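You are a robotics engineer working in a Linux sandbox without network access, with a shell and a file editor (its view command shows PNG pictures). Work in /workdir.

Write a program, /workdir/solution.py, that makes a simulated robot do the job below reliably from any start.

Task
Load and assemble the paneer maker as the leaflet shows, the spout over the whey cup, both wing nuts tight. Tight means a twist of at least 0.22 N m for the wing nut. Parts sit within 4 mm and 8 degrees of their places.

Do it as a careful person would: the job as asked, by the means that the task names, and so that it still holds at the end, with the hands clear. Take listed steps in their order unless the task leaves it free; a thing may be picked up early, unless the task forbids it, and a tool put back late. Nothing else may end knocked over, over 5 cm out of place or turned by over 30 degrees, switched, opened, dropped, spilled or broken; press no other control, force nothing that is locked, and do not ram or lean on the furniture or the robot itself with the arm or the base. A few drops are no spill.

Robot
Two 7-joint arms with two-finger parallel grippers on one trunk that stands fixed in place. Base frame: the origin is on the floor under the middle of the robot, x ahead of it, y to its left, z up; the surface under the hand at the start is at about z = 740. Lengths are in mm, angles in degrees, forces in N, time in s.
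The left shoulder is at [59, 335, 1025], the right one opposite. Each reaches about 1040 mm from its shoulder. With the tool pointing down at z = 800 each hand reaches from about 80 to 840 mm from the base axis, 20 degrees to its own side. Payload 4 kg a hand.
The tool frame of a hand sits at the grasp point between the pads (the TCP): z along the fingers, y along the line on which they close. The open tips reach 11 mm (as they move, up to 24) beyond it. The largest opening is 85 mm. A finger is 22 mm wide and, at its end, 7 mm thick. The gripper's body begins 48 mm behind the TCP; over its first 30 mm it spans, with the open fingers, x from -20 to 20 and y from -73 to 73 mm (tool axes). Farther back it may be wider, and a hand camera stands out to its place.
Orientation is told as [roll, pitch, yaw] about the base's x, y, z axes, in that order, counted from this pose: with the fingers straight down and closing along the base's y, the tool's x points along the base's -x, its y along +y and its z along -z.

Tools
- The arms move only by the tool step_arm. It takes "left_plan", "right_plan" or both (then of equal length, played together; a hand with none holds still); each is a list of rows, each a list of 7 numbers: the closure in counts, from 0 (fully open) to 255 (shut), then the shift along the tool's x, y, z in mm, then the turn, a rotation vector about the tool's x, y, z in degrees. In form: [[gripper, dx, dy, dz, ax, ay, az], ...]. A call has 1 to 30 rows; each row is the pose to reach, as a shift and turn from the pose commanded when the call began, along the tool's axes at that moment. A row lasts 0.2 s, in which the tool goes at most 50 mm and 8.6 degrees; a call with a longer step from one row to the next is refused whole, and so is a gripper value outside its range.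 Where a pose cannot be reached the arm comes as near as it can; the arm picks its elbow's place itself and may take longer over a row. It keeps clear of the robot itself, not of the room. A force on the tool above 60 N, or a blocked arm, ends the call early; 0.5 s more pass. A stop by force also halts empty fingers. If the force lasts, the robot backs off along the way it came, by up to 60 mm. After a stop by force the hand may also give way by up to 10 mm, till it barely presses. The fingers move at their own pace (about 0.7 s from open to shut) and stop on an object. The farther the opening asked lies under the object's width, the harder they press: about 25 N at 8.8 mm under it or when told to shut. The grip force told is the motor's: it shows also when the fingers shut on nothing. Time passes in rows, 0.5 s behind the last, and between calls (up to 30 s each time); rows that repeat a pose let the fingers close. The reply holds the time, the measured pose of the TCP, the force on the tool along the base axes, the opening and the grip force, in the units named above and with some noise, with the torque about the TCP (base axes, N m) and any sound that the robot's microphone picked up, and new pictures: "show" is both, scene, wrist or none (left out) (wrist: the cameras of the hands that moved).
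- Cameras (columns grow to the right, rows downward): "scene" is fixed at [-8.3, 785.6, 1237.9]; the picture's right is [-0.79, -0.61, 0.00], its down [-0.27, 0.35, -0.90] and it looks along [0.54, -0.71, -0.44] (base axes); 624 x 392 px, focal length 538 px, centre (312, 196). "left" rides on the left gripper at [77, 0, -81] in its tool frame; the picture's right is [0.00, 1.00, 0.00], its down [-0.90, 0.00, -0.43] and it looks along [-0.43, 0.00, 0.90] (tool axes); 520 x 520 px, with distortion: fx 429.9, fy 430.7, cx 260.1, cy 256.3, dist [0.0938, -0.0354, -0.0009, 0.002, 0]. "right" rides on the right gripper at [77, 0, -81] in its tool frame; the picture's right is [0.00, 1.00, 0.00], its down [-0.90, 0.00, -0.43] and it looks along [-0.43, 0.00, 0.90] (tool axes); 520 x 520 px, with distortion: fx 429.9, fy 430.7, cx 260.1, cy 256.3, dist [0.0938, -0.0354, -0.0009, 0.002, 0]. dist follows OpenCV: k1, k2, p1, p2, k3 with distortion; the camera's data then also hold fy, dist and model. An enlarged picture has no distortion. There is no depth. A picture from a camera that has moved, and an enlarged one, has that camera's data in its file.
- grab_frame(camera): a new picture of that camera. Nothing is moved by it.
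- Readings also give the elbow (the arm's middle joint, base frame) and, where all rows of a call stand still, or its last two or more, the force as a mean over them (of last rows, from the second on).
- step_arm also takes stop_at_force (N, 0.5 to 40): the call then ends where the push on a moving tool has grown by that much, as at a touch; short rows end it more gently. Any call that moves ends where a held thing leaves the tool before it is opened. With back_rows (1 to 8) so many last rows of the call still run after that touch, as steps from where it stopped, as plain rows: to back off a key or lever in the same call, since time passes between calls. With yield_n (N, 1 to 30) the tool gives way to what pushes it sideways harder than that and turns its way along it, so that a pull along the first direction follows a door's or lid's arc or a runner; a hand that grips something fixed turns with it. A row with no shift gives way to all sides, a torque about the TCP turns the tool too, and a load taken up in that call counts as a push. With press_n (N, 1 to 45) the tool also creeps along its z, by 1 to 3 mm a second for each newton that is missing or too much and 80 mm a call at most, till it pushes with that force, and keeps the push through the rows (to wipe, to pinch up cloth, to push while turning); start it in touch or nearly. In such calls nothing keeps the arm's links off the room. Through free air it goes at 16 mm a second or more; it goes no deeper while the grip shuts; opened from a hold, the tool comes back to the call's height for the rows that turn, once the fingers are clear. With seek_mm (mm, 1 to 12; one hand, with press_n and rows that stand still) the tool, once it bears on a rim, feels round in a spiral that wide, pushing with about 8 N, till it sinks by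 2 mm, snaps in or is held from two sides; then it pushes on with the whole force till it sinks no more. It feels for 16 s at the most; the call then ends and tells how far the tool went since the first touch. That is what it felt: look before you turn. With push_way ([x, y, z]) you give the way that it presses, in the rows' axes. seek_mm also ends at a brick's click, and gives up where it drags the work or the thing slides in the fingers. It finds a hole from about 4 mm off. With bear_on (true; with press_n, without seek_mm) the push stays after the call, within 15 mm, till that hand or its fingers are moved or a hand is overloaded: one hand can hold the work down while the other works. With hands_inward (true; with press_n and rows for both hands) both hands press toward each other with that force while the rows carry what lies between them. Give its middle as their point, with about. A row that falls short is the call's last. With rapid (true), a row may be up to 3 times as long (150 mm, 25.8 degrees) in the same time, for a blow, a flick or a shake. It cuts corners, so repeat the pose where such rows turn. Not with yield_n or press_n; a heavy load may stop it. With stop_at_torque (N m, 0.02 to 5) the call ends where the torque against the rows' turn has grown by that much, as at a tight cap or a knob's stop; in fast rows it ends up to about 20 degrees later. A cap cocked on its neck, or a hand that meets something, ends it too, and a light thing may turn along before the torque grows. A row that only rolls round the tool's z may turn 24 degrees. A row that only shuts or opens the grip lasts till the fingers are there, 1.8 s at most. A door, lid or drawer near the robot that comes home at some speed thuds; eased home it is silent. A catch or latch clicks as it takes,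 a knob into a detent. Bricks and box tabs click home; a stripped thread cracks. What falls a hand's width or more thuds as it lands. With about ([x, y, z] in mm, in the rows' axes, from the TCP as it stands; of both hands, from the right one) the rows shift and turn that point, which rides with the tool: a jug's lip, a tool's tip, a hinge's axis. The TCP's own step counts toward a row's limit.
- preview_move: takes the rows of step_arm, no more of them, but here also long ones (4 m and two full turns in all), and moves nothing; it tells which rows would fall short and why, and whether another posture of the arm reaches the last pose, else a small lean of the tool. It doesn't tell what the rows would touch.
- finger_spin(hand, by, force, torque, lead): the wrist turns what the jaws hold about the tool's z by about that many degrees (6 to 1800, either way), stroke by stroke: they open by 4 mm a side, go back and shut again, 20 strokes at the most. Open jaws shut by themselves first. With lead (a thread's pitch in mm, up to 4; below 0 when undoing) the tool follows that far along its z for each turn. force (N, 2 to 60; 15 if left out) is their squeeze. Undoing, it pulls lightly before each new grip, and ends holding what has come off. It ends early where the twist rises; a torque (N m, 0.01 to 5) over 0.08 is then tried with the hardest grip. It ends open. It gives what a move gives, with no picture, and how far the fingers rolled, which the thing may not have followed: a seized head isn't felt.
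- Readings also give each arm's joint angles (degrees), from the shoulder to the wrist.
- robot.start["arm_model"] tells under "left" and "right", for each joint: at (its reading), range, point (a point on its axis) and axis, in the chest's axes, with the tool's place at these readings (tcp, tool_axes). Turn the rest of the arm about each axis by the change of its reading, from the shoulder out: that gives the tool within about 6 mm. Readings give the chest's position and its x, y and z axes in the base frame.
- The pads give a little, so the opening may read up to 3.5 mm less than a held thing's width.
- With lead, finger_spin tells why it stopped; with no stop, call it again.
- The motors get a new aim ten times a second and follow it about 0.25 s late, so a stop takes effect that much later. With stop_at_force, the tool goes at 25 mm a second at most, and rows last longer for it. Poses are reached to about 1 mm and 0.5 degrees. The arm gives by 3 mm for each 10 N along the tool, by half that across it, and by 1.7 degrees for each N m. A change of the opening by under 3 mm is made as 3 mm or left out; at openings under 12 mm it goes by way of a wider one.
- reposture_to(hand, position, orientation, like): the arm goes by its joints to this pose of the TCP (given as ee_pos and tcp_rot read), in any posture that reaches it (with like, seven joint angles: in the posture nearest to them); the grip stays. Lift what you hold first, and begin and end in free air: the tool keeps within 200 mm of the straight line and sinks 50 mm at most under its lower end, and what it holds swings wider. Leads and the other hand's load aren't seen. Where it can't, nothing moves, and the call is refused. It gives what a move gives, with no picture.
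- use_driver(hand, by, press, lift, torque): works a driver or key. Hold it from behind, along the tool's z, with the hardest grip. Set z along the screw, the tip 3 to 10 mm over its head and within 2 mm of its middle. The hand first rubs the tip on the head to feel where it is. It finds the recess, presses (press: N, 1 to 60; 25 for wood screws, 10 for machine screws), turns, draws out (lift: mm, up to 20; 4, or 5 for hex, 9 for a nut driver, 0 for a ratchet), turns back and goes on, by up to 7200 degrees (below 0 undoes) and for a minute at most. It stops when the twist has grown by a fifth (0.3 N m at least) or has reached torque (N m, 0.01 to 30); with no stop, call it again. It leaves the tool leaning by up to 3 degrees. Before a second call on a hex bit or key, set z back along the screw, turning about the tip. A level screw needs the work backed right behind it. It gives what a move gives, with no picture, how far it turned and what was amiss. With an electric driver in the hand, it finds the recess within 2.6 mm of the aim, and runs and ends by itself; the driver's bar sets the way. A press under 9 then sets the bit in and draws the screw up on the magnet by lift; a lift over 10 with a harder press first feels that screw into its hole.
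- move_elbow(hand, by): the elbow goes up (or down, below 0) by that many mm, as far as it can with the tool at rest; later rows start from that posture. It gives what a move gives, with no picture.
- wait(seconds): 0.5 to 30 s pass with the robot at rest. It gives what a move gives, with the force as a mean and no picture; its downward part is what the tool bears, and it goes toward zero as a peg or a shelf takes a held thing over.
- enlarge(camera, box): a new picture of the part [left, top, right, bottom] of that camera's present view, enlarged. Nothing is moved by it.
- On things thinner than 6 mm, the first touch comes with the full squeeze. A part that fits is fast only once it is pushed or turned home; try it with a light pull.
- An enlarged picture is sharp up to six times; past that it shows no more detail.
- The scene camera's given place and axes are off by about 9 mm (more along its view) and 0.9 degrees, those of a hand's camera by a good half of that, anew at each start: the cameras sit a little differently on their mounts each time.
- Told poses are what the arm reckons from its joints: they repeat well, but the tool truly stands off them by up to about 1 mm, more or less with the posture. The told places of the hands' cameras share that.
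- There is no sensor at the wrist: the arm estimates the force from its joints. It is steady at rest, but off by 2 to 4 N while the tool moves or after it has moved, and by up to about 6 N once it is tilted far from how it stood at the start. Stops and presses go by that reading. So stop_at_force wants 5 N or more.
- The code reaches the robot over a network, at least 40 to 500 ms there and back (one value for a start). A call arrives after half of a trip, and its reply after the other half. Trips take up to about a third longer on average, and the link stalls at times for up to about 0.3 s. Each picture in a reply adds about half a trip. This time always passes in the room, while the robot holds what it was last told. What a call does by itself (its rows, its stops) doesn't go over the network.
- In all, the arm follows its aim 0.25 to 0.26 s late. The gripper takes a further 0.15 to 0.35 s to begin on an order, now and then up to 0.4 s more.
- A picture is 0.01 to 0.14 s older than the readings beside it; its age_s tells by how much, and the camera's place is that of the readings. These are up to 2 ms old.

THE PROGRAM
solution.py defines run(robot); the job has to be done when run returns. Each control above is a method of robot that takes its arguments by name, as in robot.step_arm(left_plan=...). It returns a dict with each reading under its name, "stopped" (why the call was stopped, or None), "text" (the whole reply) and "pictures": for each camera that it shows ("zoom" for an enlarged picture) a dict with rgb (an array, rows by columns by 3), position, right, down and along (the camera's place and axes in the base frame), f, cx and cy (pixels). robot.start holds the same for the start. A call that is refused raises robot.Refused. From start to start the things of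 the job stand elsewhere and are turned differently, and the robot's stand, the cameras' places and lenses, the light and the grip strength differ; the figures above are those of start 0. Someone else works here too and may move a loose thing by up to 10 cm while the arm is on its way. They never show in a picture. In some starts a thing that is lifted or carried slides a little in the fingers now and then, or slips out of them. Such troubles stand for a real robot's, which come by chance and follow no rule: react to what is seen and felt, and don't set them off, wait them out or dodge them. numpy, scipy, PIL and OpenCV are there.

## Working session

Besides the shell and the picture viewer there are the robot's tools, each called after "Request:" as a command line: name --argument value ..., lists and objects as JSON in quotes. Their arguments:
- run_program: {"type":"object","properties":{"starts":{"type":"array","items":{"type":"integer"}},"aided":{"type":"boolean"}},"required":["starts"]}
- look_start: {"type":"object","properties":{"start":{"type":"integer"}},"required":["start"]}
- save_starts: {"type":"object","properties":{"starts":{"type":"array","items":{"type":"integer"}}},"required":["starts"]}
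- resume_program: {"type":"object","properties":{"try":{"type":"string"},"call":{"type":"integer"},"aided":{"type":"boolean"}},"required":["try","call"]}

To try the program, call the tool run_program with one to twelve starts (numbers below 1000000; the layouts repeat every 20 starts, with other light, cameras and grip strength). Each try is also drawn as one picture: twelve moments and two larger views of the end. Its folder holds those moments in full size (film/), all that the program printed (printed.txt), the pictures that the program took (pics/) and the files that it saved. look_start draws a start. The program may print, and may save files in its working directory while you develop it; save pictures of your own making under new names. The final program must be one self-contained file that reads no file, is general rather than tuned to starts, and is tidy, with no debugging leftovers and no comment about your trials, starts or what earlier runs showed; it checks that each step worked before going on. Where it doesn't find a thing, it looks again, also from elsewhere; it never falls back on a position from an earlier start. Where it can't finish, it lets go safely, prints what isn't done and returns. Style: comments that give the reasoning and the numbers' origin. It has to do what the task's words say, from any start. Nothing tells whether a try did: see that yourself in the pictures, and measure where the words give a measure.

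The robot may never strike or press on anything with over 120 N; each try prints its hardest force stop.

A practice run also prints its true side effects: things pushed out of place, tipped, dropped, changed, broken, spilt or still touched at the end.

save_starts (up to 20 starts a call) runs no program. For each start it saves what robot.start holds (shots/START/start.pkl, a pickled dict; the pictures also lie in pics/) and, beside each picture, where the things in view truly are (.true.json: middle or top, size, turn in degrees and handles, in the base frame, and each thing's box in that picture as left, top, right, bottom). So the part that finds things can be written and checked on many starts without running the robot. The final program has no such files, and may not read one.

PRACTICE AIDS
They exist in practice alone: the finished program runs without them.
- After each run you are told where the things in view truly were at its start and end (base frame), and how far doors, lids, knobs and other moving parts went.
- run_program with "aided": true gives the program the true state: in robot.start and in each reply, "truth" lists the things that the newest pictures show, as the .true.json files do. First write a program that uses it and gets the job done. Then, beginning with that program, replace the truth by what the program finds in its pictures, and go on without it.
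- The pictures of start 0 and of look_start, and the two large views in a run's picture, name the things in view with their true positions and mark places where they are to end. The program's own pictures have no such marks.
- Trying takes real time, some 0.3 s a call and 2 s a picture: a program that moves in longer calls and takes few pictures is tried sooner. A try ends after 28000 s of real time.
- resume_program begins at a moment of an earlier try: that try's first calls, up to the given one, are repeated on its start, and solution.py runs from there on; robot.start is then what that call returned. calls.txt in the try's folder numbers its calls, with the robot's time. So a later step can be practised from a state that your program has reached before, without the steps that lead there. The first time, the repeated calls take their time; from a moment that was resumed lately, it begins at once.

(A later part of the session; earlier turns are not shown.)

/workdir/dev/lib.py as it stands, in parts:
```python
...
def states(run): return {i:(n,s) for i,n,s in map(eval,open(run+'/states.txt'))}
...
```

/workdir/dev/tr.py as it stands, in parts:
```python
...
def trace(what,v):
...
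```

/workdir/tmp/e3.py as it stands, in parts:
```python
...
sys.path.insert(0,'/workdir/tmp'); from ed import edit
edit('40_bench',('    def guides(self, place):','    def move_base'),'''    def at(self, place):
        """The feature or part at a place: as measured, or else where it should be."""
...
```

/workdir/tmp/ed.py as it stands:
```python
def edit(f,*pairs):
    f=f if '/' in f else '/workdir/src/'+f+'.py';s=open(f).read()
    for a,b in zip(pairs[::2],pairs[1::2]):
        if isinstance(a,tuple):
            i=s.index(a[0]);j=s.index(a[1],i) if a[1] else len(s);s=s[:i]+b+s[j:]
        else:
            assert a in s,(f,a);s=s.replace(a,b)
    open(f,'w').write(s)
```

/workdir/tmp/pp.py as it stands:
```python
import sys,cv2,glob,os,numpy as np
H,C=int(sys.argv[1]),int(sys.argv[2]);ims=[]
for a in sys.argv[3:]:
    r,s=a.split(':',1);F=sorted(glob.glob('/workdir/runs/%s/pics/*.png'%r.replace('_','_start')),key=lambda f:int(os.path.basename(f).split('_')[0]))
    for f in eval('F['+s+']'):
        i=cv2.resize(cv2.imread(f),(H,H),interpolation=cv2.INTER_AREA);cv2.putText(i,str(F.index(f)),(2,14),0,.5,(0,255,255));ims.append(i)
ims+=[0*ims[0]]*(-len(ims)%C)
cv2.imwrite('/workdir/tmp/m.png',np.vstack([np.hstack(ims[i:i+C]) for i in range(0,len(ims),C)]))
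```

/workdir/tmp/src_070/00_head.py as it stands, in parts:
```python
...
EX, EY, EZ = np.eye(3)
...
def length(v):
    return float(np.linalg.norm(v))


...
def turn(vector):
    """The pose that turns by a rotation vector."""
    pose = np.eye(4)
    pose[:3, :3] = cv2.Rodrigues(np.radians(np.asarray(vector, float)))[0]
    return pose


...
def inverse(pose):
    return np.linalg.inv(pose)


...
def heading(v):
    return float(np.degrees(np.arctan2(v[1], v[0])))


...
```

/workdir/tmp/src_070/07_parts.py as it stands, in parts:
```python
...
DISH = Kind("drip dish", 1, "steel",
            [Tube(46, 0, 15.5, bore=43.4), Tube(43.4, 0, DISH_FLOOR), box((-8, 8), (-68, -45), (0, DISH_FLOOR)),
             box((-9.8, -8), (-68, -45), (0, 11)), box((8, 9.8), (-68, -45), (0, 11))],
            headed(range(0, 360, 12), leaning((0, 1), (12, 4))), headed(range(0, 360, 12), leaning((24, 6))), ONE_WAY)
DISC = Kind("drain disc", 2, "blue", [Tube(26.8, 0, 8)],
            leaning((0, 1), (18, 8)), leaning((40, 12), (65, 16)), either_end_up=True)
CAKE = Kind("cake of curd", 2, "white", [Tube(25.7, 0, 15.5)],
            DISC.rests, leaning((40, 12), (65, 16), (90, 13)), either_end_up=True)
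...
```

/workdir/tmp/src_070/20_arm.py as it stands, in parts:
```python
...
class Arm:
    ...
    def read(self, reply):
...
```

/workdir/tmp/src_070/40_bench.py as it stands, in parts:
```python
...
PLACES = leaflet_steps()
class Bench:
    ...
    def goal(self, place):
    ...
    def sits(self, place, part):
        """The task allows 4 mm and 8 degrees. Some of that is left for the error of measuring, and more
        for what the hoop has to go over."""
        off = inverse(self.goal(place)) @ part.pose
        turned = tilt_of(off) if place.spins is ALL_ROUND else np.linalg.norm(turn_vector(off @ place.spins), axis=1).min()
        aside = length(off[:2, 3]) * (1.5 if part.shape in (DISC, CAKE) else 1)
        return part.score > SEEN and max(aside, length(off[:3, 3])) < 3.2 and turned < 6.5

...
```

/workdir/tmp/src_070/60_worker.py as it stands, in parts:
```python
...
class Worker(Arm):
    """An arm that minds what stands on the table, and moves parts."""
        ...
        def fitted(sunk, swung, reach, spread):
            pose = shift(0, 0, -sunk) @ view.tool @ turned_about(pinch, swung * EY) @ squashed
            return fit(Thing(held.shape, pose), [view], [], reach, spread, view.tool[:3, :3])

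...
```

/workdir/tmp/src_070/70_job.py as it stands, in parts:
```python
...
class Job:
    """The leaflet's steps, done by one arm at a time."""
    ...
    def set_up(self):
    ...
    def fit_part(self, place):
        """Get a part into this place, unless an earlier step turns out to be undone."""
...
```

```bash
cd /workdir && grep -n -i "dish" runs/070_start414/out.txt | cut -c1-260 | head -30; echo; ls runs/070_start414 | head -20; echo; cat dev/tr.py | head -120
```

```text
11:     drip dish s=0.60 [703.2 452.6 756. ] tilt 8 gap 0.7
38:[103 t255 c41] step ===== 1 drip dish
42:[112 t275 c43] examine drip dish s=0.60 [703.  452.7 755.7] tilt 8 moved [-0.24  0.1  -0.34] gap 0.2
47:[121 t297 c45] hold drip dish s=0.41 d [0.48 0.19 0.01] r [ 0.12 -0.59 -0.02]
51:[132 t312 c48] inspect drip dish s=0.51 off [0.18 0.62 0.75] tilt 0.0

calls.txt
calls_full.txt
d0062_survey.jpg
d0075_survey.jpg
d0079_base.jpg
d0083_examine.jpg
d0086_pregrasp.jpg
d0092_goal.jpg
d0092_hold.jpg
d0103_base.jpg
d0103_inspect.jpg
d0108_base.jpg
d0112_examine.jpg
d0115_pregrasp.jpg
d0121_goal.jpg
d0121_hold.jpg
d0132_base.jpg
d0132_inspect.jpg
d0136_examine.jpg
d0139_pregrasp.jpg


# ======== DEV trace
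import sys,traceback,os
_R=[None];_n=[0]
def _draw(v,things,text=''):
    im=np.ascontiguousarray(v.rgb[:,:,::-1])
    for t in things:
        P,_=t.shape.edges(carry(inverse(t.pose),v.eye));P=carry(t.pose,P)
        for u in v.project(P):
            if (abs(u)<3000).all(): cv2.circle(im,tuple((u*16).astype(int)),18,(255,0,255),-1,cv2.LINE_AA,4)
    cv2.putText(im,text,(3,20),0,.7,(0,255,255),2);return im
def _save(name,views,things,text=''):
    cv2.imwrite('d%04d_%s.jpg'%(_R[0].n,name),np.hstack([_draw(v,things,'%d %s %s'%(_R[0].n,name,text)) for v in views]),[1,85])
def _t(t): return '%s s=%.2f %s tilt %.0f'%(getattr(t.shape,'name','tip'),t.score,t.middle.round(1),tilt_of(t.pose))
def _state(j):
    b=j.bench;f=lambda t:(getattr(t.shape,'name','leaflet'),t.pose.tolist(),t.score)
    return dict(cal=[(w.camera.offset.tolist(),np.r_[w.camera.error[:3,3],turn_vector(w.camera.error)].tolist(),w.closure,(inverse(MOUNT)@w.camera.mount)[:3,3].tolist(),w.camera.cast[:2].tolist(),w.zero_errors.tolist()) for w in j.workers],worker=j.workers.index(j.worker),leaflet=f(b.leaflet),base=f(b.base),boards=[f(t) for t in b.boards],loose=[f(t) for t in b.loose],fitted={PLACES.index(p):f(t) for p,t in b.fitted.items()})
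def _cam(c): return Camera(c[0],(c[3] if isinstance(c[3],list) else (0,0,c[3])) if len(c)>3 else (0,0,0),np.array(c[1]),c[4] if len(c)>3 else (0,0))
def _restore(j,s):
    K={k.name:k for k in PARTS+[BASE,CURD_BOARD,SPRING_BOARD]};K['leaflet']=LEAFLET
    g=lambda x:Thing(K[x[0]],np.array(x[1]),x[2]);b=j.bench
    for w,c in zip(j.workers,s['cal']): w.camera,w.closure=_cam(c),c[2];w.zero_errors=np.array(c[5] if len(c)>5 else [0.]*7);w.read(w.robot.start)
    j.worker=j.workers[s['worker']];b.leaflet=g(s['leaflet']);b.base=g(s['base']);b.boards=[g(x) for x in s['boards']];b.loose=[g(x) for x in s['loose']];b.fitted={PLACES[int(i)]:g(x) for i,x in s['fitted'].items()}
    b.place_wall()
    b.marks={p:Thing(p.kind,b.goal(p)) for p in(AT_RING,AT_PINS)}
def trace(what,v):
    R=_R[0]
    if R is None: return
    s=v.get('self');P=lambda *a:print('[%d t%.0f c%.0f]'%(R.n,R.t,time.process_time()),what,*a)
    if what=='fixture': P(*[_t(t) for t in v['found'][:2]])
    elif what=='survey':
        P(v['middle'].round());[print('    ',_t(t),'gap %.1f'%t.gap(s.bench.firm)) for t in s.bench.loose if t.shape in v['kinds']];_save('survey',v['views'],s.bench.loose+s.bench.boards)
    elif what=='examine': t=v['seen'];P(_t(t),'moved',t.middle-v['part'].middle,'gap %.1f'%t.gap(s.bench.firm));_save(what,v['views'],[t],'%.2f'%t.score)
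    elif what=='base':
        t=v['seen'];d=inverse(s.bench.base.pose)@t.pose;P(s.worker.side,'s=%.2f'%t.score,t.pose[:3,3],'moved',d[:3,3],'%.2f'%heading(d[:,0]))
        if v['views']:_save(what,v['views'],[t],'%.2f'%t.score)
    elif what=='plan' and not v['plan'].grip: p=v['plan'];P(p.worker.side,'cost %.1f'%p.cost,'DRAG',(p.release-p.grasp)[:3,3],'tilt %.0f'%(180-tilt_of(p.grasp)))
    elif what=='plan':
        p=v['plan'];P(p.worker.side,'cost %.1f'%p.cost,'ANYHOW' if not p.place else 'direct' if p.place.on_base else 'ASIDE','side%d'%p.grip.ask*(p.grip not in GRIPS.values()),'H',inverse(p.style)[:3,3],'lean %.0f'%(180-tilt_of(p.style)),'tilts %.0f %.0f'%(180-tilt_of(p.grasp),180-tilt_of(p.release)),'sweep',p.sweep)
    elif what=='pregrasp': t=v['seen'];P('s=%.2f'%t.score,t.middle-v['part'].middle,'q',s.joints.round());_save(what,[v['view']],[t],'%.2f'%t.score)
    elif what=='grip': P('left %.1f'%v['left'],'w',s.opening,'g',s.squeeze,'miss',(s.pose-v['grasp'])[:3,3],'F',s.force)
    elif what=='hold':
        t=v['seen'];T=v['view'].tool;a,b=v['squashed'],inverse(T)@t.pose
        P(t.shape.name,'s=%.2f'%t.score,'d',carry(b,t.shape.middle)-carry(a,t.shape.middle),'r',turn_vector(b@inverse(a)));_save(what,[v['view']],[t],'%.2f'%t.score)
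    elif what=='goal':
        t=v['seen'];P('s=',*['%.2f'%x.score for x in t],'d(tool)',turn((heading(s.worker.pose[:,1])+90)*EZ)[:3,:3].T@v['moved'],'q',s.worker.joints.round());_save(what,v['views'],t+s.worker.load(s.worker.pose))
    elif what=='mark': P('s=%.2f'%v['seen'].score,'moved',v['seen'].middle-v['mark'].middle,'at',(inverse(s.bench.base.pose)@v['seen'].pose)[:3,3])
    elif what=='lower': P(v['nudge'],'left %.1f'%v['left'],'of',v['entry'],'miss',(s.pose-v['release'])[:3,3],'F',s.force,(s.stopped or '')[:18])
    elif what=='inspect': t=v['seen'];P(t.shape.name,'s=%.2f'%t.score,'off',(inverse(s.bench.goal(v['place']))@t.pose)[:3,3],'tilt %.1f'%tilt_of(t.pose));_save(what,v['close'],[t],'%.2f'%t.score)
    elif what=='stack': P(*['%.2f %s'%(b.score,(b.middle-a.middle).round(1)) for a,b in zip(v['layers'],v['seen'])]);_save(what,v['close'],v['seen'])
    elif what=='nut': t=v['nut'];P('s=%.2f'%t.score,t.pose[:3,3]-TABLE*EZ,'h %.0f'%heading(t.pose[:,0]),v['worker'].joints[[2,6]]);_save(what,[v['view']],[t])
    elif what=='step':
        i=PLACES.index(v['place']) if v['place'] else len(PLACES);P('=====',i,v['place'] and v['place'].kind.name)
        open('states.txt','a').write(repr((i,R.n,_state(s)))+'\n')
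    else: P(v.get('note'))
    if what=='pic': _save(v['name'],v['views'],v['things'])
_run=run
def _wrap(f):
    def g(robot):
        out=sys.stdout;sys.stdout=open('out.txt','w',buffering=1);_R[0]=Rec(robot)
        try: f(_R[0])
        except Exception: traceback.print_exc(file=sys.stdout)
        sys.stdout=out;L=open('out.txt').read().strip().split('\n');print(sum('Trying again' in l for l in L),'retries;',L[-1][:150])
    return g
run=_wrap(_run)
```

```bash
cd /workdir && cat src/50_plan.py
```

```text
# ---------------------------------------------------------------- how to take hold

class Grip:
    """How a kind of part is held. width: across the jaws. top: the height of the gripped faces' upper end.
    bites: how far the tips reach down these faces, the best first. spots: where on the part, with a cost.
    asides: where along the pads. press: by how much less than the width the jaws are asked to shut;
    from 9 mm on they use their full force."""

    def __init__(self, width, top, bites, spots=((0, np.eye(4)),), most_lean=150, asides=(0, 7, -7), press=11, soft=False):
        self.width, self.top, self.bites, self.spots = width, top, bites, spots
        self.most_lean, self.asides, self.soft, self.ask = most_lean, asides, soft, max(0, width - press)

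    def styles(self):
        """(cost, tool pose in the part's frame), cheapest first. The hand may lean about the line on which
        the jaws close; a thin part is then taken near the pads' lower corner."""
        styles = []
        for (cost, spot), (rank, bite), lean, aside in itertools.product(
                self.spots, enumerate(self.bites), LEANS[np.abs(LEANS) <= self.most_lean], self.asides):
            beyond = max(bite / 2, 4 * (abs(lean) > 50))      # from the side, the tips must pass the part's middle
            pose = (spot @ shift(0, 0, self.top - bite / 2) @ turn(lean * EY) @ FINGERS_DOWN
                    @ shift(aside, 0, beyond - tip_reach(self.width)))
            styles.append((cost + 0.8 * rank + abs(aside) / 12 + min((lean / 25) ** 2, abs(lean) / 21), pose))
        return sorted(styles, key=lambda style: style[0])


LEANS = np.r_[-150:-30:15, -30:30:10, 30:151:15]
GRIPS = {
    CUP: Grip(41, 24.5, (14, 10)),
    # The dish is wider than the jaws open, so they pinch its wall, away from the spout.
    DISH: Grip(3.6, 15.5, (10, 7.5), [(0, turn(a * EZ) @ shift(0, 43.8, 0) @ flip)
                                      for a in range(-150, 151, 15) for flip in EITHER_WAY], most_lean=20),
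    DISC: Grip(53.6, 8, (6.5, 5, 3.5)),
    # Curd gives about 0.6 N for each millimetre and is spoilt from 7 N, so 5 mm hold it and do it no harm.
    CAKE: Grip(51.6, 15.5, (11.5, 10, 8), press=5, soft=True),
    HOOP: Grip(62, 62, (20, 12)),
    FOLLOWER: Grip(50, 36, (12, 8)),
    BAR: Grip(32, 14, (12, 9.5, 7), [(abs(x) / 25, shift(x, 0, 0)) for x in (0, 20, -20, 40, -40)], most_lean=60),
    SEAT: Grip(26, 8, (6.5, 5, 3.5)),
    SPRING: Grip(18, 30, (16, 12)),
    WASHER: Grip(23, 5, (3.8, 2.8)),
    NUT: Grip(39.6, 19.7, (13.5, 11, 8.5), [(0, turn(90 * EZ))])}      # by the ends of its wings
# Grips that only serve to lay a part elsewhere, the surest first. A lying nut tips onto one wing, which leaves a
# finger no room, so it is taken by its ends: best so deep that a pad sits squarely between the wings, else
# by its hub's rim. A bar that stands on its edge is taken by its broad faces.
NUT_ENDS = [(0, shift(0, 0, 8.5) @ turn(90 * EX) @ flip) for flip in EITHER_WAY]
SIDE_GRIPS = {NUT: [Grip(17, HUB_RADIUS, (13, 12), NUT_ENDS, most_lean=20, asides=(0,), press=4),
                    Grip(16.5, HUB_RADIUS, (12, 9, 5), NUT_ENDS, most_lean=60, press=8)],
              BAR: [Grip(14, 16, (20,), [(0, shift(0, 0, 7) @ turn(90 * EX))], most_lean=30)]}
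# Ways to come at a part: a cost, how far each finger stands off, and how askew the jaws are. They right the part.
APPROACHES = (0, 6.0, [0]), (1.5, 3.0, [0]), (3, 4.0, [6, -6])
ROUGH_APPROACHES = *APPROACHES, (5, 5.0, [14, -14]), (7, 6.0, [24, -24])

BACK_OFF = 42.0       # the hand waits and looks so far short of a grasp
LOOK_HEIGHT = 22.0    # from so far above its entry, a held part no longer hides the post under it
RELEASE = 1.5         # each finger opens so far to let go


def crowding(worker, pose, part, width, sweep):
    """A cost for how near the hand comes to other things while it holds a part; infinite where it touches."""
    bench = worker.bench
    slack = 2.0 * (part is worker.held)      # the plan's margins are there to be used once the part is in hand
    tips = Thing(fingers(width, sweep), pose)
    under = tips.gap(bench.firm)
    if under + slack < 0.4:
        return np.inf
    beside = tips.gap([other for other in bench.loose if other is not part])
    above = min(thing.gap(bench.things(part)) for thing in (Thing(hand_body(width + 2 * sweep), pose), worker.forearm(pose)))
    if beside < 1 or above + slack < 4:
        return np.inf
    return 2 * (ramp(under, 0.4, -1.6) + ramp(beside, 10, 1) + ramp(above, 14, 2))


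def easiest(worker, poses, passes, more_cost, limit):
    """(cost, pose) for the cheapest of these tool poses, if under the limit. The hand has to reach the
    poses that it passes on its way to each, too."""
    strain = np.max([worker.strain(some) for some in (poses, *passes)], 0)
    best = np.inf, None
    for index in np.argsort(strain):
        if strain[index] + 0.1 >= min(best[0], limit):
            break
        cost = strain[index] + more_cost(poses[index])
        if cost < min(best[0], limit):
            best = cost, poses[index]
    return best


def plan_release(worker, part, grip, style, place, limit=np.inf):
    """(cost, tool pose) for setting a part down at a place when it is held in this style."""
    goal = worker.bench.goal(place)
    poses = goal @ place.spins @ style

    def more_cost(pose):      # the flatter the camera looks, the less it tells about where the place is
        slant = angle_between((pose @ MOUNT - goal)[:3, 3], EZ)
        return 3 * ramp(slant, 45, 90) * place.on_base + crowding(worker, pose, part, grip.width, RELEASE)

    return easiest(worker, poses, [shift(0, 0, place.entry + LOOK_HEIGHT) @ poses], more_cost, limit)


def right_way_up(part):
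    """The part, told with its z upward if both of its ends are alike."""
    if part.shape.either_end_up and part.pose[2, 2] < 0:
        part.pose = part.pose @ turned_about(part.shape.middle, 180 * EX)
    return part


Plan = collections.namedtuple("Plan", "cost worker place grip style grasp sweep release")


def plan_transfer(worker, part, grip, place):
    """The cheapest way for a hand to take a part to a place in one grip; None if there is none.
    With no place, any way to get hold of the part will do."""
    def more_cost(pose):      # lifted off the floor, the tips tell how near they come to a board's edge
        ledge = Thing(fingers(grip.width, sweep), shift(0, 0, 3) @ pose).gap(worker.bench.firm)
        return penalty + ramp(ledge, 3, 0.4) + worker.reluctance(pose) + crowding(worker, pose, part, grip.width, sweep)

    kind = part.shape
    # Heights from different pictures disagree by a millimetre, so plan with the part right on its support.
    gap = part.gap(worker.bench.firm)
    sink = np.clip(gap, -3, 3) if gap < 6 else 0.0      # higher up, it lies on another loose part
    twins = shift(0, 0, -sink) @ part.pose @ kind.twins
    if kind.either_end_up and tilt_of(part.pose) > 60:
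        twins = np.vstack([twins, twins @ turned_about(kind.middle, 180 * EX)])
    pinch = (tip_reach(grip.width) - 3) * EZ
    best, limit = None, np.inf
    for cost, style in grip.styles:
        for penalty, sweep, skews in APPROACHES if place else ROUGH_APPROACHES:
            poses = np.vstack([twins @ style @ turned_about(pinch, skew * EX) for skew in skews])
            poses = poses[poses[:, 2, 2] < -0.45]
            if cost + penalty >= limit or not len(poses):
                continue
            passes = poses @ shift(0, 0, -BACK_OFF), shift(0, 0, BACK_OFF) @ poses
            taking, grasp = easiest(worker, poses, passes, more_cost, limit - cost)
            if grasp is None:
                continue
            spare = limit - cost - taking
            putting, release = plan_release(worker, part, grip, style, place, spare) if place else (0, grasp)
            if release is not None:
                best = Plan(cost + taking + putting, worker, place, grip, style, shift(0, 0, sink) @ grasp, sweep, release)
                limit = best.cost - 0.3      # only a clearly better way is worth more search
            break
    return best


def way_out(bench, part, place):
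    """A level way along which a part can slide to its place, or else into the open; None if there is none."""
    others = bench.things(part)

    def gap_at(way):
        return Thing(part.shape, shift(way + 3 * EZ) @ part.pose).gap(others)      # lifted off what it lies on

    def free(way):
        return (bench.on_table(part.middle + way - 18 * EX)
                and min(map(gap_at, spaced(0 * way, way, 4))) > min(gap_at(0 * way), 0) - 1)

    def hemmed_in(way):      # the share of the room that the hand needs which is taken, and a little for the way
        return (np.min([other.distance(funnel + way) for other in others], 0) < 1).mean() + length(way) / 1000

    home = (bench.goal(place) - part.pose)[:3, 3]
    if abs(home[2]) < 2.5 and length(home) < 25 and free(home):
        return home * [1, 1, 0]
    funnel = np.vstack([(part.shape.radius + out) * level(range(0, 360, 10)) + (*part.middle[:2], part.skin[:, 2].min() + up)
                        for out, up in ((2, 5), (12, 5), (22, 30), (50, 70), (50, 125))])
    ways = sorted(np.vstack([far * level(range(0, 360, 15)) for far in (10, 20, 35, 50)]), key=hemmed_in)
    way = next(filter(free, ways), None)
    return way if way is not None and hemmed_in(way) < hemmed_in(0 * way) else None


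def plan_drag(worker, part, way):
    """The cheapest way for a hand to press on a part's top and slide it so far; None if there is none."""
    top = min(part.skin, key=lambda point: length((point - part.middle)[:2]) - 4 * point[2])
    leans = leaning((0, 1), (15, 8), (30, 12), (45, 12))
    poses = shift(top) @ np.array([lean @ spin for lean in leans for spin in ALL_ROUND[::3]])
    poses = poses @ FINGERS_DOWN @ shift(0, 0, -tip_reach(0))
    cost, start = easiest(worker, poses, [shift(way) @ poses, shift(0, 0, 25) @ poses],
                          lambda pose: worker.reluctance(pose) + max(crowding(worker, shift(step) @ pose, part, 0, 0.0)
                                                                     for step in spaced(0 * way, way, 12)), np.inf)
    return None if start is None else Plan(cost, worker, None, None, None, start, 0.0, shift(way) @ start)


def as_it_lies(part, most_tilt):
    """The pose of a part that keeps its tilt up to a limit, rests over the origin and has its top toward the robot."""
    pose = turn((180 - heading(part.pose[:, 2])) * EZ) @ shift(-part.middle) @ part.pose
    pose = turn(max(0, tilt_of(pose) - most_tilt) * EY) @ pose
    return shift(0, 0, -carry(pose, part.shape.skin)[:, 2].min()) @ pose
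070: dev batch with Worker.way_inward (src = tmp/src_070)
```

```bash
cd /workdir && sed -n 36,56p runs/070_start414/out.txt | cut -c1-240; echo; grep -n -A22 "===== 1 drip" runs/070_start410/out.txt | cut -c1-200
```

```text
[103 t255 c41] mark s=0.49 moved [-0.    0.08 -0.93] at [ -0.02 -58.13  19.02]
[103 t255 c41] inspect whey cup s=0.61 off [-0.05  0.6  -0.25] tilt 0.0
[103 t255 c41] step ===== 1 drip dish
[108 t267 c41] base left s=0.60 [577.01  16.54 740.  ] moved [-0.48 -0.45 -0.  ] 0.02
[108 t267 c41] mark s=0.67 moved [-0.03  0.19  0.82] at [  0.1  -58.28  19.84]
[108 t267 c41] mark s=0.52 moved [-0.11 -0.04 -0.13] at [ 0.02 25.17 49.78]
[112 t275 c43] examine drip dish s=0.60 [703.  452.7 755.7] tilt 8 moved [-0.24  0.1  -0.34] gap 0.2
[112 t275 c45] plan left cost 0.5 direct  H [ -0.   -43.8   29.68] lean 0 tilts 8 0 sweep 6.0
[115 t283 c45] pregrasp s=0.54 [0.44 0.06 0.03] q [-25.  59. -31.  59.  20.  70.  45.]
[117 t289 c45] grip left 0.0 w 4.9 g 23.9 miss [0.52 0.3  0.04] F [-0.1  0.4  1.7]
[118 t291 c45] inward (array([667., 416., 826.]), None, array([ 1.1,  0.5, -2.2]))
[121 t297 c45] hold drip dish s=0.41 d [0.48 0.19 0.01] r [ 0.12 -0.59 -0.02]
[121 t297 c45] goal s= 0.38 d(tool) [ 0.49 -0.07  0.03] q [ 23.  52. -26.  66.  23.  66.  -3.]
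[123 t302 c45] lower (0, 0) left 0.0 of 8.5 miss [-0.47 -0.25  1.76] F [1.  1.3 2.6] 
[132 t312 c46] base left s=0.50 [576.94  16.66 740.01] moved [ 0.13 -0.07  0.  ] -0.02
[132 t312 c48] inspect drip dish s=0.51 off [0.18 0.62 0.75] tilt 0.0
[132 t312 c48] step ===== 2 drain disc
[136 t322 c49] examine drain disc s=0.90 [469.  346.1 754.5] tilt 0 moved [-0.22  0.16 -0.43] gap 0.5
[136 t322 c51] plan left cost 0.9 direct  H [-0.    0.   21.68] lean 0 tilts 0 0 sweep 6.0
[139 t329 c51] pregrasp s=0.90 [0.15 0.21 0.04] q [-17.  35. -21. 111.  20.  38. -17.]
[141 t334 c51] grip left 0.0 w 52.7 g 22.8 miss [-0.57 -0.43  0.4 ] F [ 1.3 -0.2  1. ]

38:[102 t232 c40] step ===== 1 drip dish
39-[107 t242 c40] base left s=0.59 [595.63 -43.63 740.  ] moved [0.7  0.68 0.01] 0.09
40-[107 t242 c40] mark s=0.66 moved [ 0.08 -0.09  0.49] at [  0.03 -58.08  20.8 ]
41-[107 t242 c40] mark s=0.50 moved [ 0.17 -0.25  0.45] at [-0.   24.94 49.59]
42-[111 t250 c42] examine drip dish s=0.58 [737.7 305.6 757.9] tilt 0 moved [ 0.01 -0.65  0.45] gap 0.2
43-[111 t250 c44] plan left cost 1.3 direct  H [-7.   43.8  29.68] lean 0 tilts 0 0 sweep 6.0
44-[115 t261 c44] pregrasp s=0.53 [ 0.08  0.21 -0.04] q [   7.   58.   10.   55.   -9.   68. -113.]
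45-[117 t266 c44] grip left 0.0 w 4.1 g 26.3 miss [ 0.3  -0.02  0.32] F [ 0.  -1.  -0.3]
46-[118 t268 c44] inward (array([706., 293., 822.]), None, array([ 0.7, -1.3, -3.5]))
47-[122 t280 c44] hold drip dish s=0.26 d [ 0.45 -0.21 10.95] r [ 3.41  0.83 -1.77]
48-[122 t280 c44] goal s= 0.43 d(tool) [ 0.42  0.   -0.01] q [ 22.  64. -41.  47.  37.  79. 117.]
49-[124 t284 c44] lower (0, 0) left 0.0 of 8.5 miss [ 0.05 -0.02  1.54] F [ 1.  -1.8  1.3] 
50-[133 t296 c45] base left s=0.45 [595.54 -43.69 739.99] moved [-0.06 -0.09 -0.01] 0.04
51-[133 t296 c45] mark s=0.28 moved [ 0.12  0.24 -0.94] at [ 0.04 25.21 48.65]
52-[133 t296 c47] inspect drip dish s=0.55 off [-5.69 -2.69  5.55] tilt 6.7
53-[139 t302 c47] base left s=0.45 [595.58 -43.98 740.  ] moved [ 0.12 -0.26  0.01] -0.06
54-[139 t302 c47] mark s=0.35 moved [-0.08 -0.2   0.67] at [ 0.03 24.99 49.32]
55-[139 t302 c53] inspect drip dish s=0.39 off [-5.52 -2.59  5.85] tilt 6.5
56-[145 t312 c53] base left s=0.44 [595.3  -43.72 739.99] moved [-0.34  0.17 -0.  ] -0.05
57-[145 t312 c58] inspect drip dish s=0.47 off [-5.48 -2.69  5.34] tilt 6.6
58-Trying again: the drip dish does not sit right.
59-[149 t321 c62] examine drip dish s=0.57 [595.5 -31.6 803.2] tilt 7 moved [-4.17 -1.05  5.48] gap -0.4
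60-[149 t321 c62] plan left cost 0.4 direct  H [ 0.   43.8  29.68] lean 0 tilts 7 0 sweep 6.0
```

```bash
cd /workdir && python tmp/pp.py 520 2 070_414:112:133 && cat dev/lib.py && ls runs/070_start414 | grep -v jpg
```

```text
import glob,pickle,os,re,sys,json,time
exec(''.join(open(f).read() for f in sorted(glob.glob('/workdir/src/*.py'))))
np.set_printoptions(suppress=True,precision=2,linewidth=170)
def records(run):
    out=[]
    with open(run+'/views.pkl','rb') as f:
        while True:
            try: out.append(pickle.load(f))
            except EOFError: break
    files=[f for f in sorted(glob.glob(run+'/pics/*.png'),key=lambda f:int(os.path.basename(f).split('_')[0])) if not os.path.basename(f).startswith('000')]
    if len(files)!=len(out): print('count',len(files),len(out))
    for r,f in zip(out,files): r['file']=f
    return out
def states(run): return {i:(n,s) for i,n,s in map(eval,open(run+'/states.txt'))}
def run_of(i): return glob.glob(f'/workdir/runs/00[678]_start{i}')[0]
@functools.cache
def _recs(run): return {r['n']:r for r in records(run)},[_cam(c) for c in states(run)[min(states(run))][1]['cal']]
def view(run,n):
    R,cal=_recs(run);r=R[n];c=cal[r['cam']=='right']
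    a=_arm(run,r['cam']);a.joints=[q for m,s,q in _jl(run) if m<=n and s==r['cam']][-1]
    return View(dict(r['pic'],rgb=cv2.imread(r['file'])[:,:,::-1]),c,r['w'],shift_and_turn(a.zero_errors@a.joint_motions()))
@functools.cache
def _arm(run,side): return job_at(run,min(states(run))).workers[side=='right']
@functools.cache
def _jl(run):
    return [(int(l.split()[1]),'left' if 'left' in l.split('=>')[0] else 'right',np.array(eval(re.search(r'joint angles: (\[[^\]]*\])',l).group(1)))) for l in open(run+'/calls_full.txt') if 'ee_pos' in l]
exec(open('/workdir/dev/tr.py').read())
def _plan(j,p,pl,ws):
    P=next(filter(None,j.plans(p,pl,ws)),None)
    if not P: raise Setback('noway')
    return P
Job.plan=_plan
class Fake:
    start=pickle.load(open('/workdir/shots/0/start.pkl','rb'))
def job_at(run,i):
    j=Job(Fake);_restore(j,states(run)[i][1]);return j
def truth_of(i): return json.load(open(f'/workdir/shots/{i%20}/pics/000_scene.true.json'))['things']
def plane_pic(v,T,xr,yr,k,step=10):
    xs=np.arange(xr[0],xr[1],1/k);ys=np.arange(yr[1],yr[0],-1/k)
    P=np.dstack([*np.meshgrid(xs,ys),np.zeros((len(ys),len(xs)))]);uv=v.project(carry(T,P)).astype('f4')
    im=cv2.remap(v.rgb[:,:,::-1],uv[...,0],uv[...,1],cv2.INTER_CUBIC)
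    for x in range(int(np.ceil(xr[0]/step))*step,xr[1],step):
        for y in range(int(np.ceil(yr[0]/step))*step,yr[1],step):
            cv2.circle(im,(int((x-xr[0])*k),int((yr[1]-y)*k)),1,(255,255,0),-1)
        if x%(2*step)==0:cv2.putText(im,str(x),(int((x-xr[0])*k)-8,10),0,.35,(0,255,255))
    for y in range(int(np.ceil(yr[0]/step))*step,yr[1],step): cv2.putText(im,str(y),(0,int((yr[1]-y)*k)+3),0,.35,(0,255,255))
    return im
def hcat(ims):
    H=max(i.shape[0] for i in ims);return np.hstack([cv2.copyMakeBorder(i,0,H-i.shape[0],0,4,0) for i in ims])
def vcat(ims):
    W=max(i.shape[1] for i in ims);return np.vstack([cv2.copyMakeBorder(i,0,4,0,W-i.shape[1],0) for i in ims])
def grid(ims,c): return vcat([hcat(ims[i:i+c]) for i in range(0,len(ims),c)])
def events(run,what):
    return [(int(m.group(1)),m.group(2)) for m in re.finditer(r'^\[(\d+) t\d+ c\d+\] ('+what+r'.*)$',open(run+'/out.txt').read(),re.M)]
def views_before(run,n,k):
    R,_=_recs(run);return [view(run,m) for m in sorted(m for m in R if m<=n)[-k:]]
def pose_at(run,n):
    L=[l for l in open(run+'/calls_full.txt') if 'ee_pos' in l and int(l.split()[1])<=n][-1]
    g=lambda k:eval(re.search(k+r': (\[[^\]]*\]|[-\d.]+)',L).group(1))
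    P=shift(g('ee_pos'));P[:3,:3]=Rotation.from_euler('xyz',g('tcp_rot'),degrees=True).as_matrix()
    return P@FINGERS_DOWN,g('gripper_width'),np.array(g('joint angles'))
def vec(l,key): return np.array(re.search(re.escape(key)+r' \[([^\]]*)\]',l).group(1).split(),float)
def examined(run,n):
    l=[l for m,l in events(run,'examine') if m==n][0];K=[k for k in PARTS if k.name in l][0]
    m=np.array(re.search(r'\[([^\]]*)\]',l).group(1).split(),float);V=views_before(run,n,2)
    c=best_of(checked(Thing(K,shift(m)@r@shift(-K.middle)),V,[],3) for r in K.rests+K.spills[::3])
    return right_way_up(checked(checked(c,V,[],2.5),V,[],1.2))
def why_route(w,end):
    def parts(p):
        o=round(w.opening);T=w.bench.things()
        return min((round(t.gap([x]),1),n,getattr(x.shape,'name','wall' if x is w.wall else 'other')) for n,t in zip(('fing','body','arm','load'),(Thing(fingers(o),p),Thing(hand_body(o),p),w.forearm(p),*w.load(p))) for x in T)
    print('start',parts(w.aim),'end',parts(end),end[:3,3],w.posture(end)[0].round(),'lee %.0f'%w.leeway(end)[0])
    for h in(890,995,1100):
        c=[w.aim,w.raised(w.aim,h),w.raised(end,h),end]
        print(h,[min(map(parts,L)) if (L:=w.way(a,b,40)) else 'lee %.0f'%w.leeway(between(a,b,40)).min() for a,b in itertools.pairwise(c)])
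def replay(run,step,n):
    j=job_at(run,step);p=examined(run,n);b=j.bench
    b.loose=[t for t in b.loose if t not in sorted((t for t in b.loose if t.shape is p.shape),key=lambda t:length(t.middle-p.middle))[:1]]+[p];j.worker=j.nearest_worker(p.middle)
    return j,p
def plain_view(run,i,calrun,side,w=85):
    f=sorted(glob.glob(run+'/pics/*.png'),key=lambda f:int(os.path.basename(f).split('_')[0]))[i]
    d=json.load(open(f[:-3]+'json'));d=d.get('camera',d) if isinstance(d.get('camera'),dict) else d
    return View(dict(d,rgb=cv2.imread(f)[:,:,::-1]),_recs(calrun)[1][side=='right'],w,np.eye(4))
def raw_view(run,i,cam,w=85):
    f=sorted(glob.glob(run+'/pics/*.png'),key=lambda f:int(os.path.basename(f).split('_')[0]))[i]
    return View(dict(json.load(open(f[:-3]+'json')),rgb=cv2.imread(f)[:,:,::-1]),cam,w,np.eye(4))
@functools.cache
def raw_cam(run,side):
    V=[raw_view(run,i,Camera()) for i in (range(3,11) if side=='left' else range(16,24))]
    e,_,pts=adjust_camera(V,[np.zeros((7,6))]*len(V),3)
    return Camera(error=e,cast=colour_cast(leaflet_from(pts),V))
calls.txt
calls_full.txt
film
film.png
out.txt
pics
printed.txt
solution.py
states.txt
views.pkl
```

View /workdir/tmp/m.png

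```text
read_image /workdir/tmp/m.png failed: ret.returncode=1, ret.stderr=b'convert: the picture is 1040x5720 pixels; each side may be at most 4096\n'
```

```bash
cd /workdir && cat tmp/pp.py; python - <<'E'
import cv2,numpy as np
R='runs/070_start414/'
ims=[cv2.imread(R+f) for f in ('d0112_examine.jpg','d0132_inspect.jpg')]
h=np.hstack([cv2.imread(R+'d0121_hold.jpg'),cv2.imread(R+'d0121_goal.jpg')[:,:520]])
cv2.imwrite('tmp/m.png',np.vstack([ims[0],h,ims[1]]))
E
```

```text
import sys,cv2,glob,os,numpy as np
H,C=int(sys.argv[1]),int(sys.argv[2]);ims=[]
for a in sys.argv[3:]:
    r,s=a.split(':',1);F=sorted(glob.glob('/workdir/runs/%s/pics/*.png'%r.replace('_','_start')),key=lambda f:int(os.path.basename(f).split('_')[0]))
    for f in eval('F['+s+']'):
        i=cv2.resize(cv2.imread(f),(H,H),interpolation=cv2.INTER_AREA);cv2.putText(i,str(F.index(f)),(2,14),0,.5,(0,255,255));ims.append(i)
ims+=[0*ims[0]]*(-len(ims)%C)
cv2.imwrite('/workdir/tmp/m.png',np.vstack([np.hstack(ims[i:i+C]) for i in range(0,len(ims),C)]))
```

View /workdir/tmp/m.png

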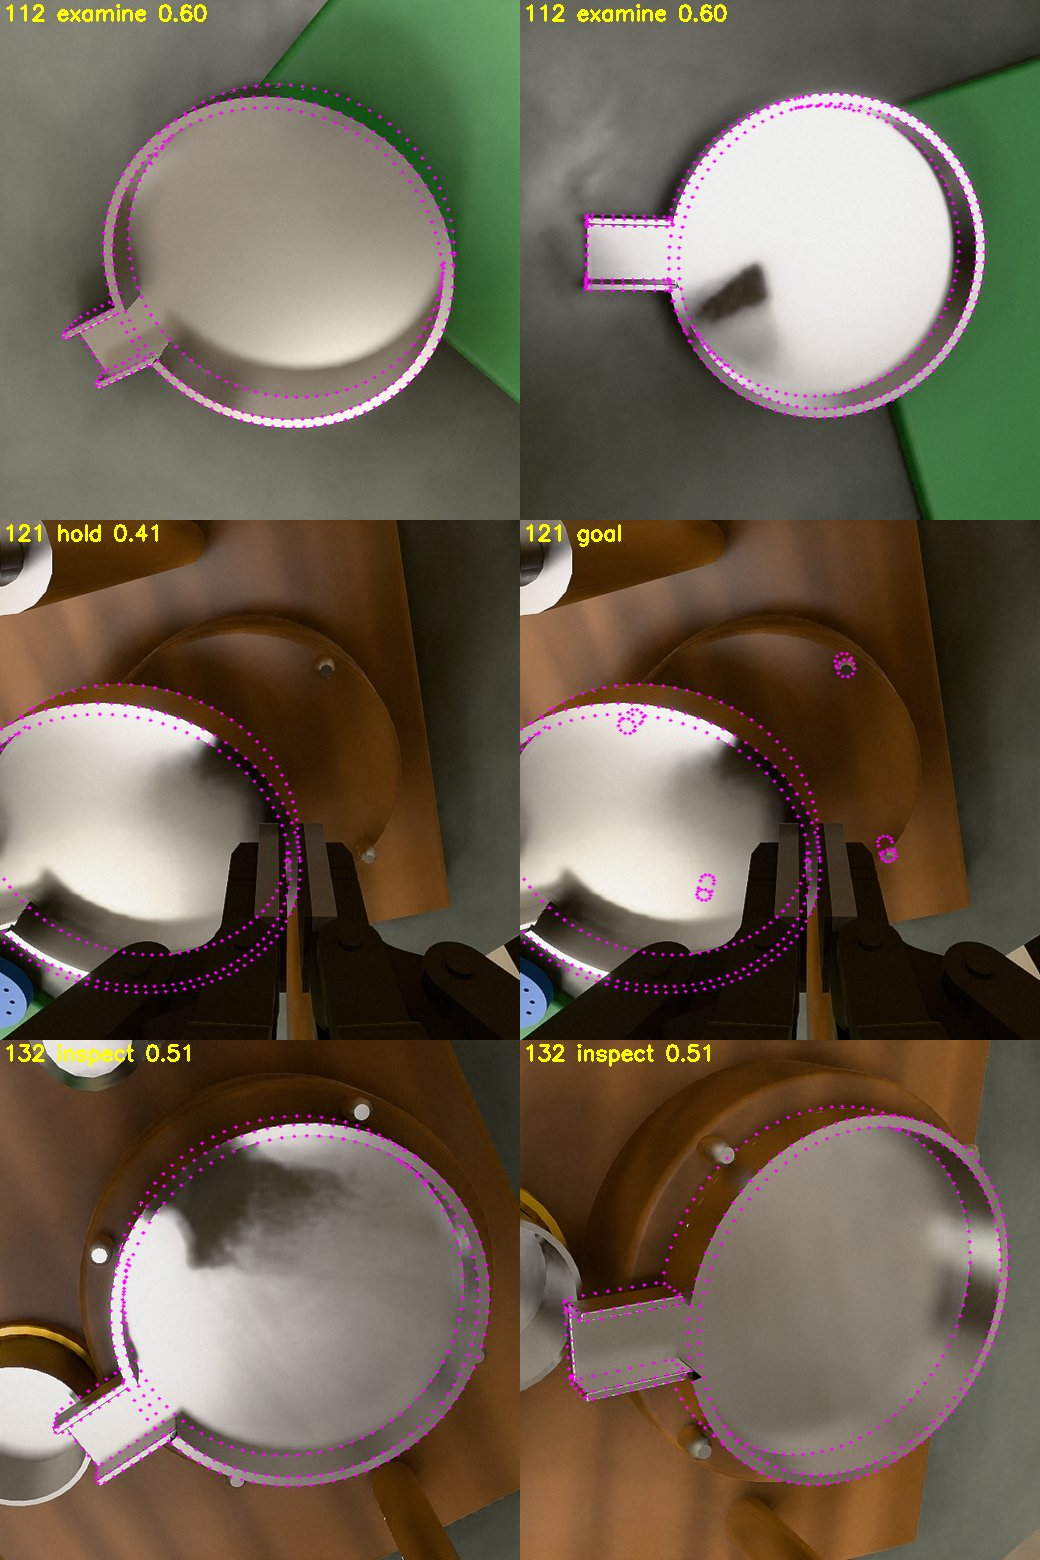

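```bash
cd /workdir && python - <<'E'
exec(open('dev/lib.py').read())
for run in sorted(glob.glob('runs/070_*')):
    S=states(run)
    row=[]
    for i in (2,):
        s=S[i][1];B=np.array(s['base'][1]);D=np.array(s['fitted'][1][1])
        row.append('%.1f'%heading((inverse(B)@D)[:,0]))
    print(run,row, 'base first/last %.1f %.1f'%(heading(np.array(S[0][1]['base'][1])[:,0]),heading(np.array(S[max(S)][1]['base'][1])[:,0])))
E
cat runs/070_start414/printed.txt | cut -c1-400 | head -20
```

```text
runs/070_start400 ['-0.6'] base first/last 169.4 169.3
runs/070_start401 ['0.4'] base first/last 0.7 0.6
runs/070_start406 ['-0.2'] base first/last 16.1 16.3
runs/070_start407 ['1.5'] base first/last 89.3 89.0
runs/070_start410 ['0.8'] base first/last -18.2 -18.1
runs/070_start411 ['0.2'] base first/last 155.5 155.7
runs/070_start412 ['-0.4'] base first/last -87.4 -87.4
runs/070_start413 ['1.9'] base first/last 69.5 69.2
runs/070_start414 ['5.8'] base first/last 148.9 148.9
runs/070_start416 ['-0.1'] base first/last 163.9 164.0
runs/070_start417 ['-0.2'] base first/last 97.6 97.6
runs/070_start419 ['-0.6'] base first/last 83.2 83.2
2 retries; The paneer maker is loaded and assembled, and both wing nuts are tight.
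```

```bash
cd /workdir && ls -t dev | head -12; cat build.sh final.sh; cat dev/rec.py; for f in $(ls -t dev/t*.py | head -3); do echo "== $f"; [ $f != dev/tr.py ] && cat $f | head -30; done
```

```text
par.py
st.py
x9.py
tr.py
lib.py
x8.py
x7.py
x5.py
x6.py
x4.py
x3.py
x2.py
#!/bin/bash
# build.sh [dev files...]
cd /workdir; cat src/*.py "$@" > solution.py; python3 -m py_compile solution.py
#!/bin/bash
cd /workdir; python3 - <<'PY'
import glob,re
s=''.join(open(f).read() for f in sorted(glob.glob('src/*.py')))
s=s.replace('def trace(what, values):\n    pass\n\n\n','')
s=re.sub(r'^ *trace\(.*\)\n','',s,flags=re.M)
s=re.sub(r'\n+(# -{60})',r'\n\n\n\1',s)
assert 'trace' not in s
open('solution.py','w').write(s.rstrip()+'\n')
PY
python3 -m py_compile solution.py; wc solution.py; awk 'length>125' solution.py | wc -l

# ======== DEV ONLY
import pickle,time
class Rec:
    """wraps the robot: logs calls, keeps truth"""
    def __init__(s,robot,quiet=False):
        s._r=robot;s.start=robot.start;s.Refused=robot.Refused;s.truth=robot.start.get('truth');s.n=0;s.f=open('calls_full.txt','w');s.pics=[];s.w={k:robot.start.get(k+'_gripper_width',85) for k in('left','right')};s.tag='';s.t=0
    def __getattr__(s,name):
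        fn=getattr(s._r,name)
        def call(**kw):
            s.n+=1
            brief={k:(v if not k.endswith('_plan') else (len(v),v[-1])) for k,v in kw.items()}
            try: r=fn(**kw)
            except s.Refused as e:
                print(s.n,'REFUSED',name,brief,e);print('##',s.n,name,brief,'REFUSED',e,file=s.f,flush=True);raise
            if r.get('truth'): s.truth=r['truth']
            s.t=r.get('t',s.t)
            for k in s.w: s.w[k]=r.get(k+'_gripper_width',s.w[k])
            side='left' if 'left' in str(kw.get('hand',''))+str(kw.get('camera',''))+' '.join(kw) else 'right'
            other='right' if side=='left' else 'left'
            print('##',s.n,name,brief,'=>',' | '.join(l.replace(side+'_','') for l in r['text'].split('\n') if not l.startswith((other,'chest',side+'_elbow',side+' joints allow'))),file=s.f,flush=True)
            for c,P in (r.get('pictures') or {}).items():
                d={k:v for k,v in P.items() if k!='rgb'}
                with open('views.pkl','ab') as f: pickle.dump(dict(n=s.n,cam=kw.get('camera',c),zoom=c=='zoom',w=s.w.get(kw.get('camera',c),85),tag=s.tag,truth=r.get('truth'),pic={k:v for k,v in d.items() if k!='jpg'}),f)
            return r
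        return call
    def things(s,name): return [t for t in s.truth if t['name']==name]
np.set_printoptions(suppress=True,precision=2,linewidth=170)
== dev/tr.py
== dev/t3.py
def run(robot):
    import sys
    sys.stdout=open('out.txt','w',buffering=1)
    robot=Rec(robot)
    L,R=Arm(robot,'left'),Arm(robot,'right')
    for A in (L,R):
        P=A.aim.copy();P[2,3]=1120;A.move(P);A.reposture(parking(A))
    B=shift(468,32,740)@turn(169*EZ)
    def shots(A,X,dirs,items,dist=330):
        for az,down in dirs:
            c=[aimed_at(np.array(X,float),unit(level(az)*np.cos(np.radians(down))-np.sin(np.radians(down))*EZ),dist,r) for r in range(0,360,15)]
            c=[p for p in c if A.reaches(p)[0] and p[2,3]>(990 if abs(X[1])<100 else 880)]
            if not c: print('none',X,az,down);continue
            p=min(c,key=lambda p:p[2,2]+abs(A.posture(p)[0,6])/1000)
            A.move(shift(0,0,max(0,1060-A.aim[2,3]))@A.aim);A.reposture(shift(0,0,max(0,1060-p[2,3]))@p);A.move(p)
            for tag,x,rad in items: robot.tag=tag;A.look(np.array(x,float),rad)
    for A in (R,):
        robot.tag='cal';calibrate(A)
        if A is L:
            shots(A,[480,330,760],[(0,85),(30,50),(90,55)],[('dish',[606,411,759],72),('disc',[378,370,754],34),('cake',[474,343,758],34),('hoop',[561,238,781],50),('follower',[451,232,768],38),('mat',[480,330,750],220)],380)
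        else:
            shots(A,[450,-260,760],[(0,85),(20,50),(-90,60),(90,55)],[('cup',[344,-166,762],30),('spring',[399,-175,765],22),('seat',[464,-231,754],18),('washer',[510,-348,752],18),('nut',[366,-258,758],26),('bar',[580,-236,757],110),('board',[450,-260,750],200)],330)
            p1,p2=carry(B,[[80,26,0],[-80,26,0]])
            shots(A,[468,10,870],[(60,35),(100,40),(80,60),(20,50)],[('base',[468,20,830],170),('ped',[468,32,780],85),('tip1',p1+197*EZ,25),('tip2',p2+197*EZ,25),('sh1',p1+140*EZ,25)],380)
            robot.tag='fingers'
            A.reposture(aimed_at(np.array([450,-260,750.]),-EZ,260,180))
            for w in (85,70,55,40,25,10): A.set_opening(w);A.look()
            A.set_opening(85)
        A.move(shift(0,0,max(0,1060-A.aim[2,3]))@A.aim);A.reposture(parking(A))
== dev/t2.py
def run(robot):
    import sys
    sys.stdout=open('out.txt','w',buffering=1)
    robot=Rec(robot)
    L,R=Arm(robot,'left'),Arm(robot,'right')
    B=np.array(robot.things('paneer maker base')[0]['centre'])
    for A in (L,R):
        P=A.aim.copy();P[2,3]=1120;A.move(P);A.reposture(parking(A))
    for A in (L,R):
        robot.tag='cal'
        t=time.process_time();P=calibrate(A);print(A.side,A.camera_error,len(P),np.median(P,0),time.process_time()-t,robot.t)
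        if abs(B[0]-418)<1:
            robot.tag='zoomtest';robot.wait(seconds=2);A.look()
            for b in ([200,200,300,300],[100,100,187,187],[330,120,417,207],[150,150,371,371],[130,270,217,357]): robot.enlarge(camera=A.side,box=b)
        robot.tag='survey'
        for x,y in ((640,120),(420,120),(420,380),(640,380)):
            A.reposture(aimed_at(np.array([x,y*A.sign,750.]),-EZ,440,180));A.look()
        robot.tag='base'
        out=heading(B-A.shoulder)
        for side in (-25,25):
            for down in (55,45,35):
                c=[aimed_at(B,level(out+side)-np.tan(np.radians(down))*EZ,420,r) for r in range(0,360,15)]
                c=[p for p in c if A.reaches(p)[0] and p[2,3]>1060]
                if c:
                    p=min(c,key=lambda p:p[2,2]);A.reposture(p);A.look(B,170);break
        A.reposture(parking(A))
```

```bash
cd /workdir && python - <<'E'
exec(open('tmp/ed.py').read())
edit('40_bench','''        """The task allows 4 mm and 8 degrees. Some of that is left for the error of measuring, and more
        for what the hoop has to go over."""''','''        """The task allows 4 mm and 8 degrees. Some of that is left for the error of measuring, and more
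        for what the hoop has to go over, and for the dish, whose spout moves by 1.2 mm for each degree."""''')
edit('40_bench','''        aside = length(off[:2, 3]) * (1.5 if part.shape in (DISC, CAKE) else 1)
''','''        turned *= 1.5 if part.shape is DISH else 1
        aside = length(off[:2, 3]) * (1.5 if part.shape in (DISC, CAKE) else 1)
''')
E
cat > dev/x10.py <<'E'

# DEV: set the dish down turned by 6 degrees once, and stop after the dish
_lined=Worker.lined_up;_once=[]
def _lu(self,place,goal):
    if place.kind is DISH and place.on_base and not _once:
        _once.append(1);goal=goal@turn(6*EZ)
    return _lined(self,place,goal)
Worker.lined_up=_lu
def _do(self):
    self.set_up()
    for place in PLACES[:2]:
        trace("step",locals());self.fit_part(place)
        print('TURN %.1f'%heading((inverse(self.bench.base.pose)@self.bench.fitted[place].pose)[:,0]))
Job.do=_do
E
./build.sh dev/rec.py dev/tr.py dev/x10.py; grep -n "turned" src/40_bench.py
```

```text
33:    dish = Place(DISH, PEDESTAL_AT, PEDESTAL_TOP, 8.5, [AT_PINS], ONE_WAY)      # unturned, the spout is over the cup
121:        turned = tilt_of(off) if place.spins is ALL_ROUND else np.linalg.norm(turn_vector(off @ place.spins), axis=1).min()
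122:        turned *= 1.5 if part.shape is DISH else 1
124:        return part.score > SEEN and max(aside, length(off[:3, 3])) < 3.2 and turned < 6.5
```

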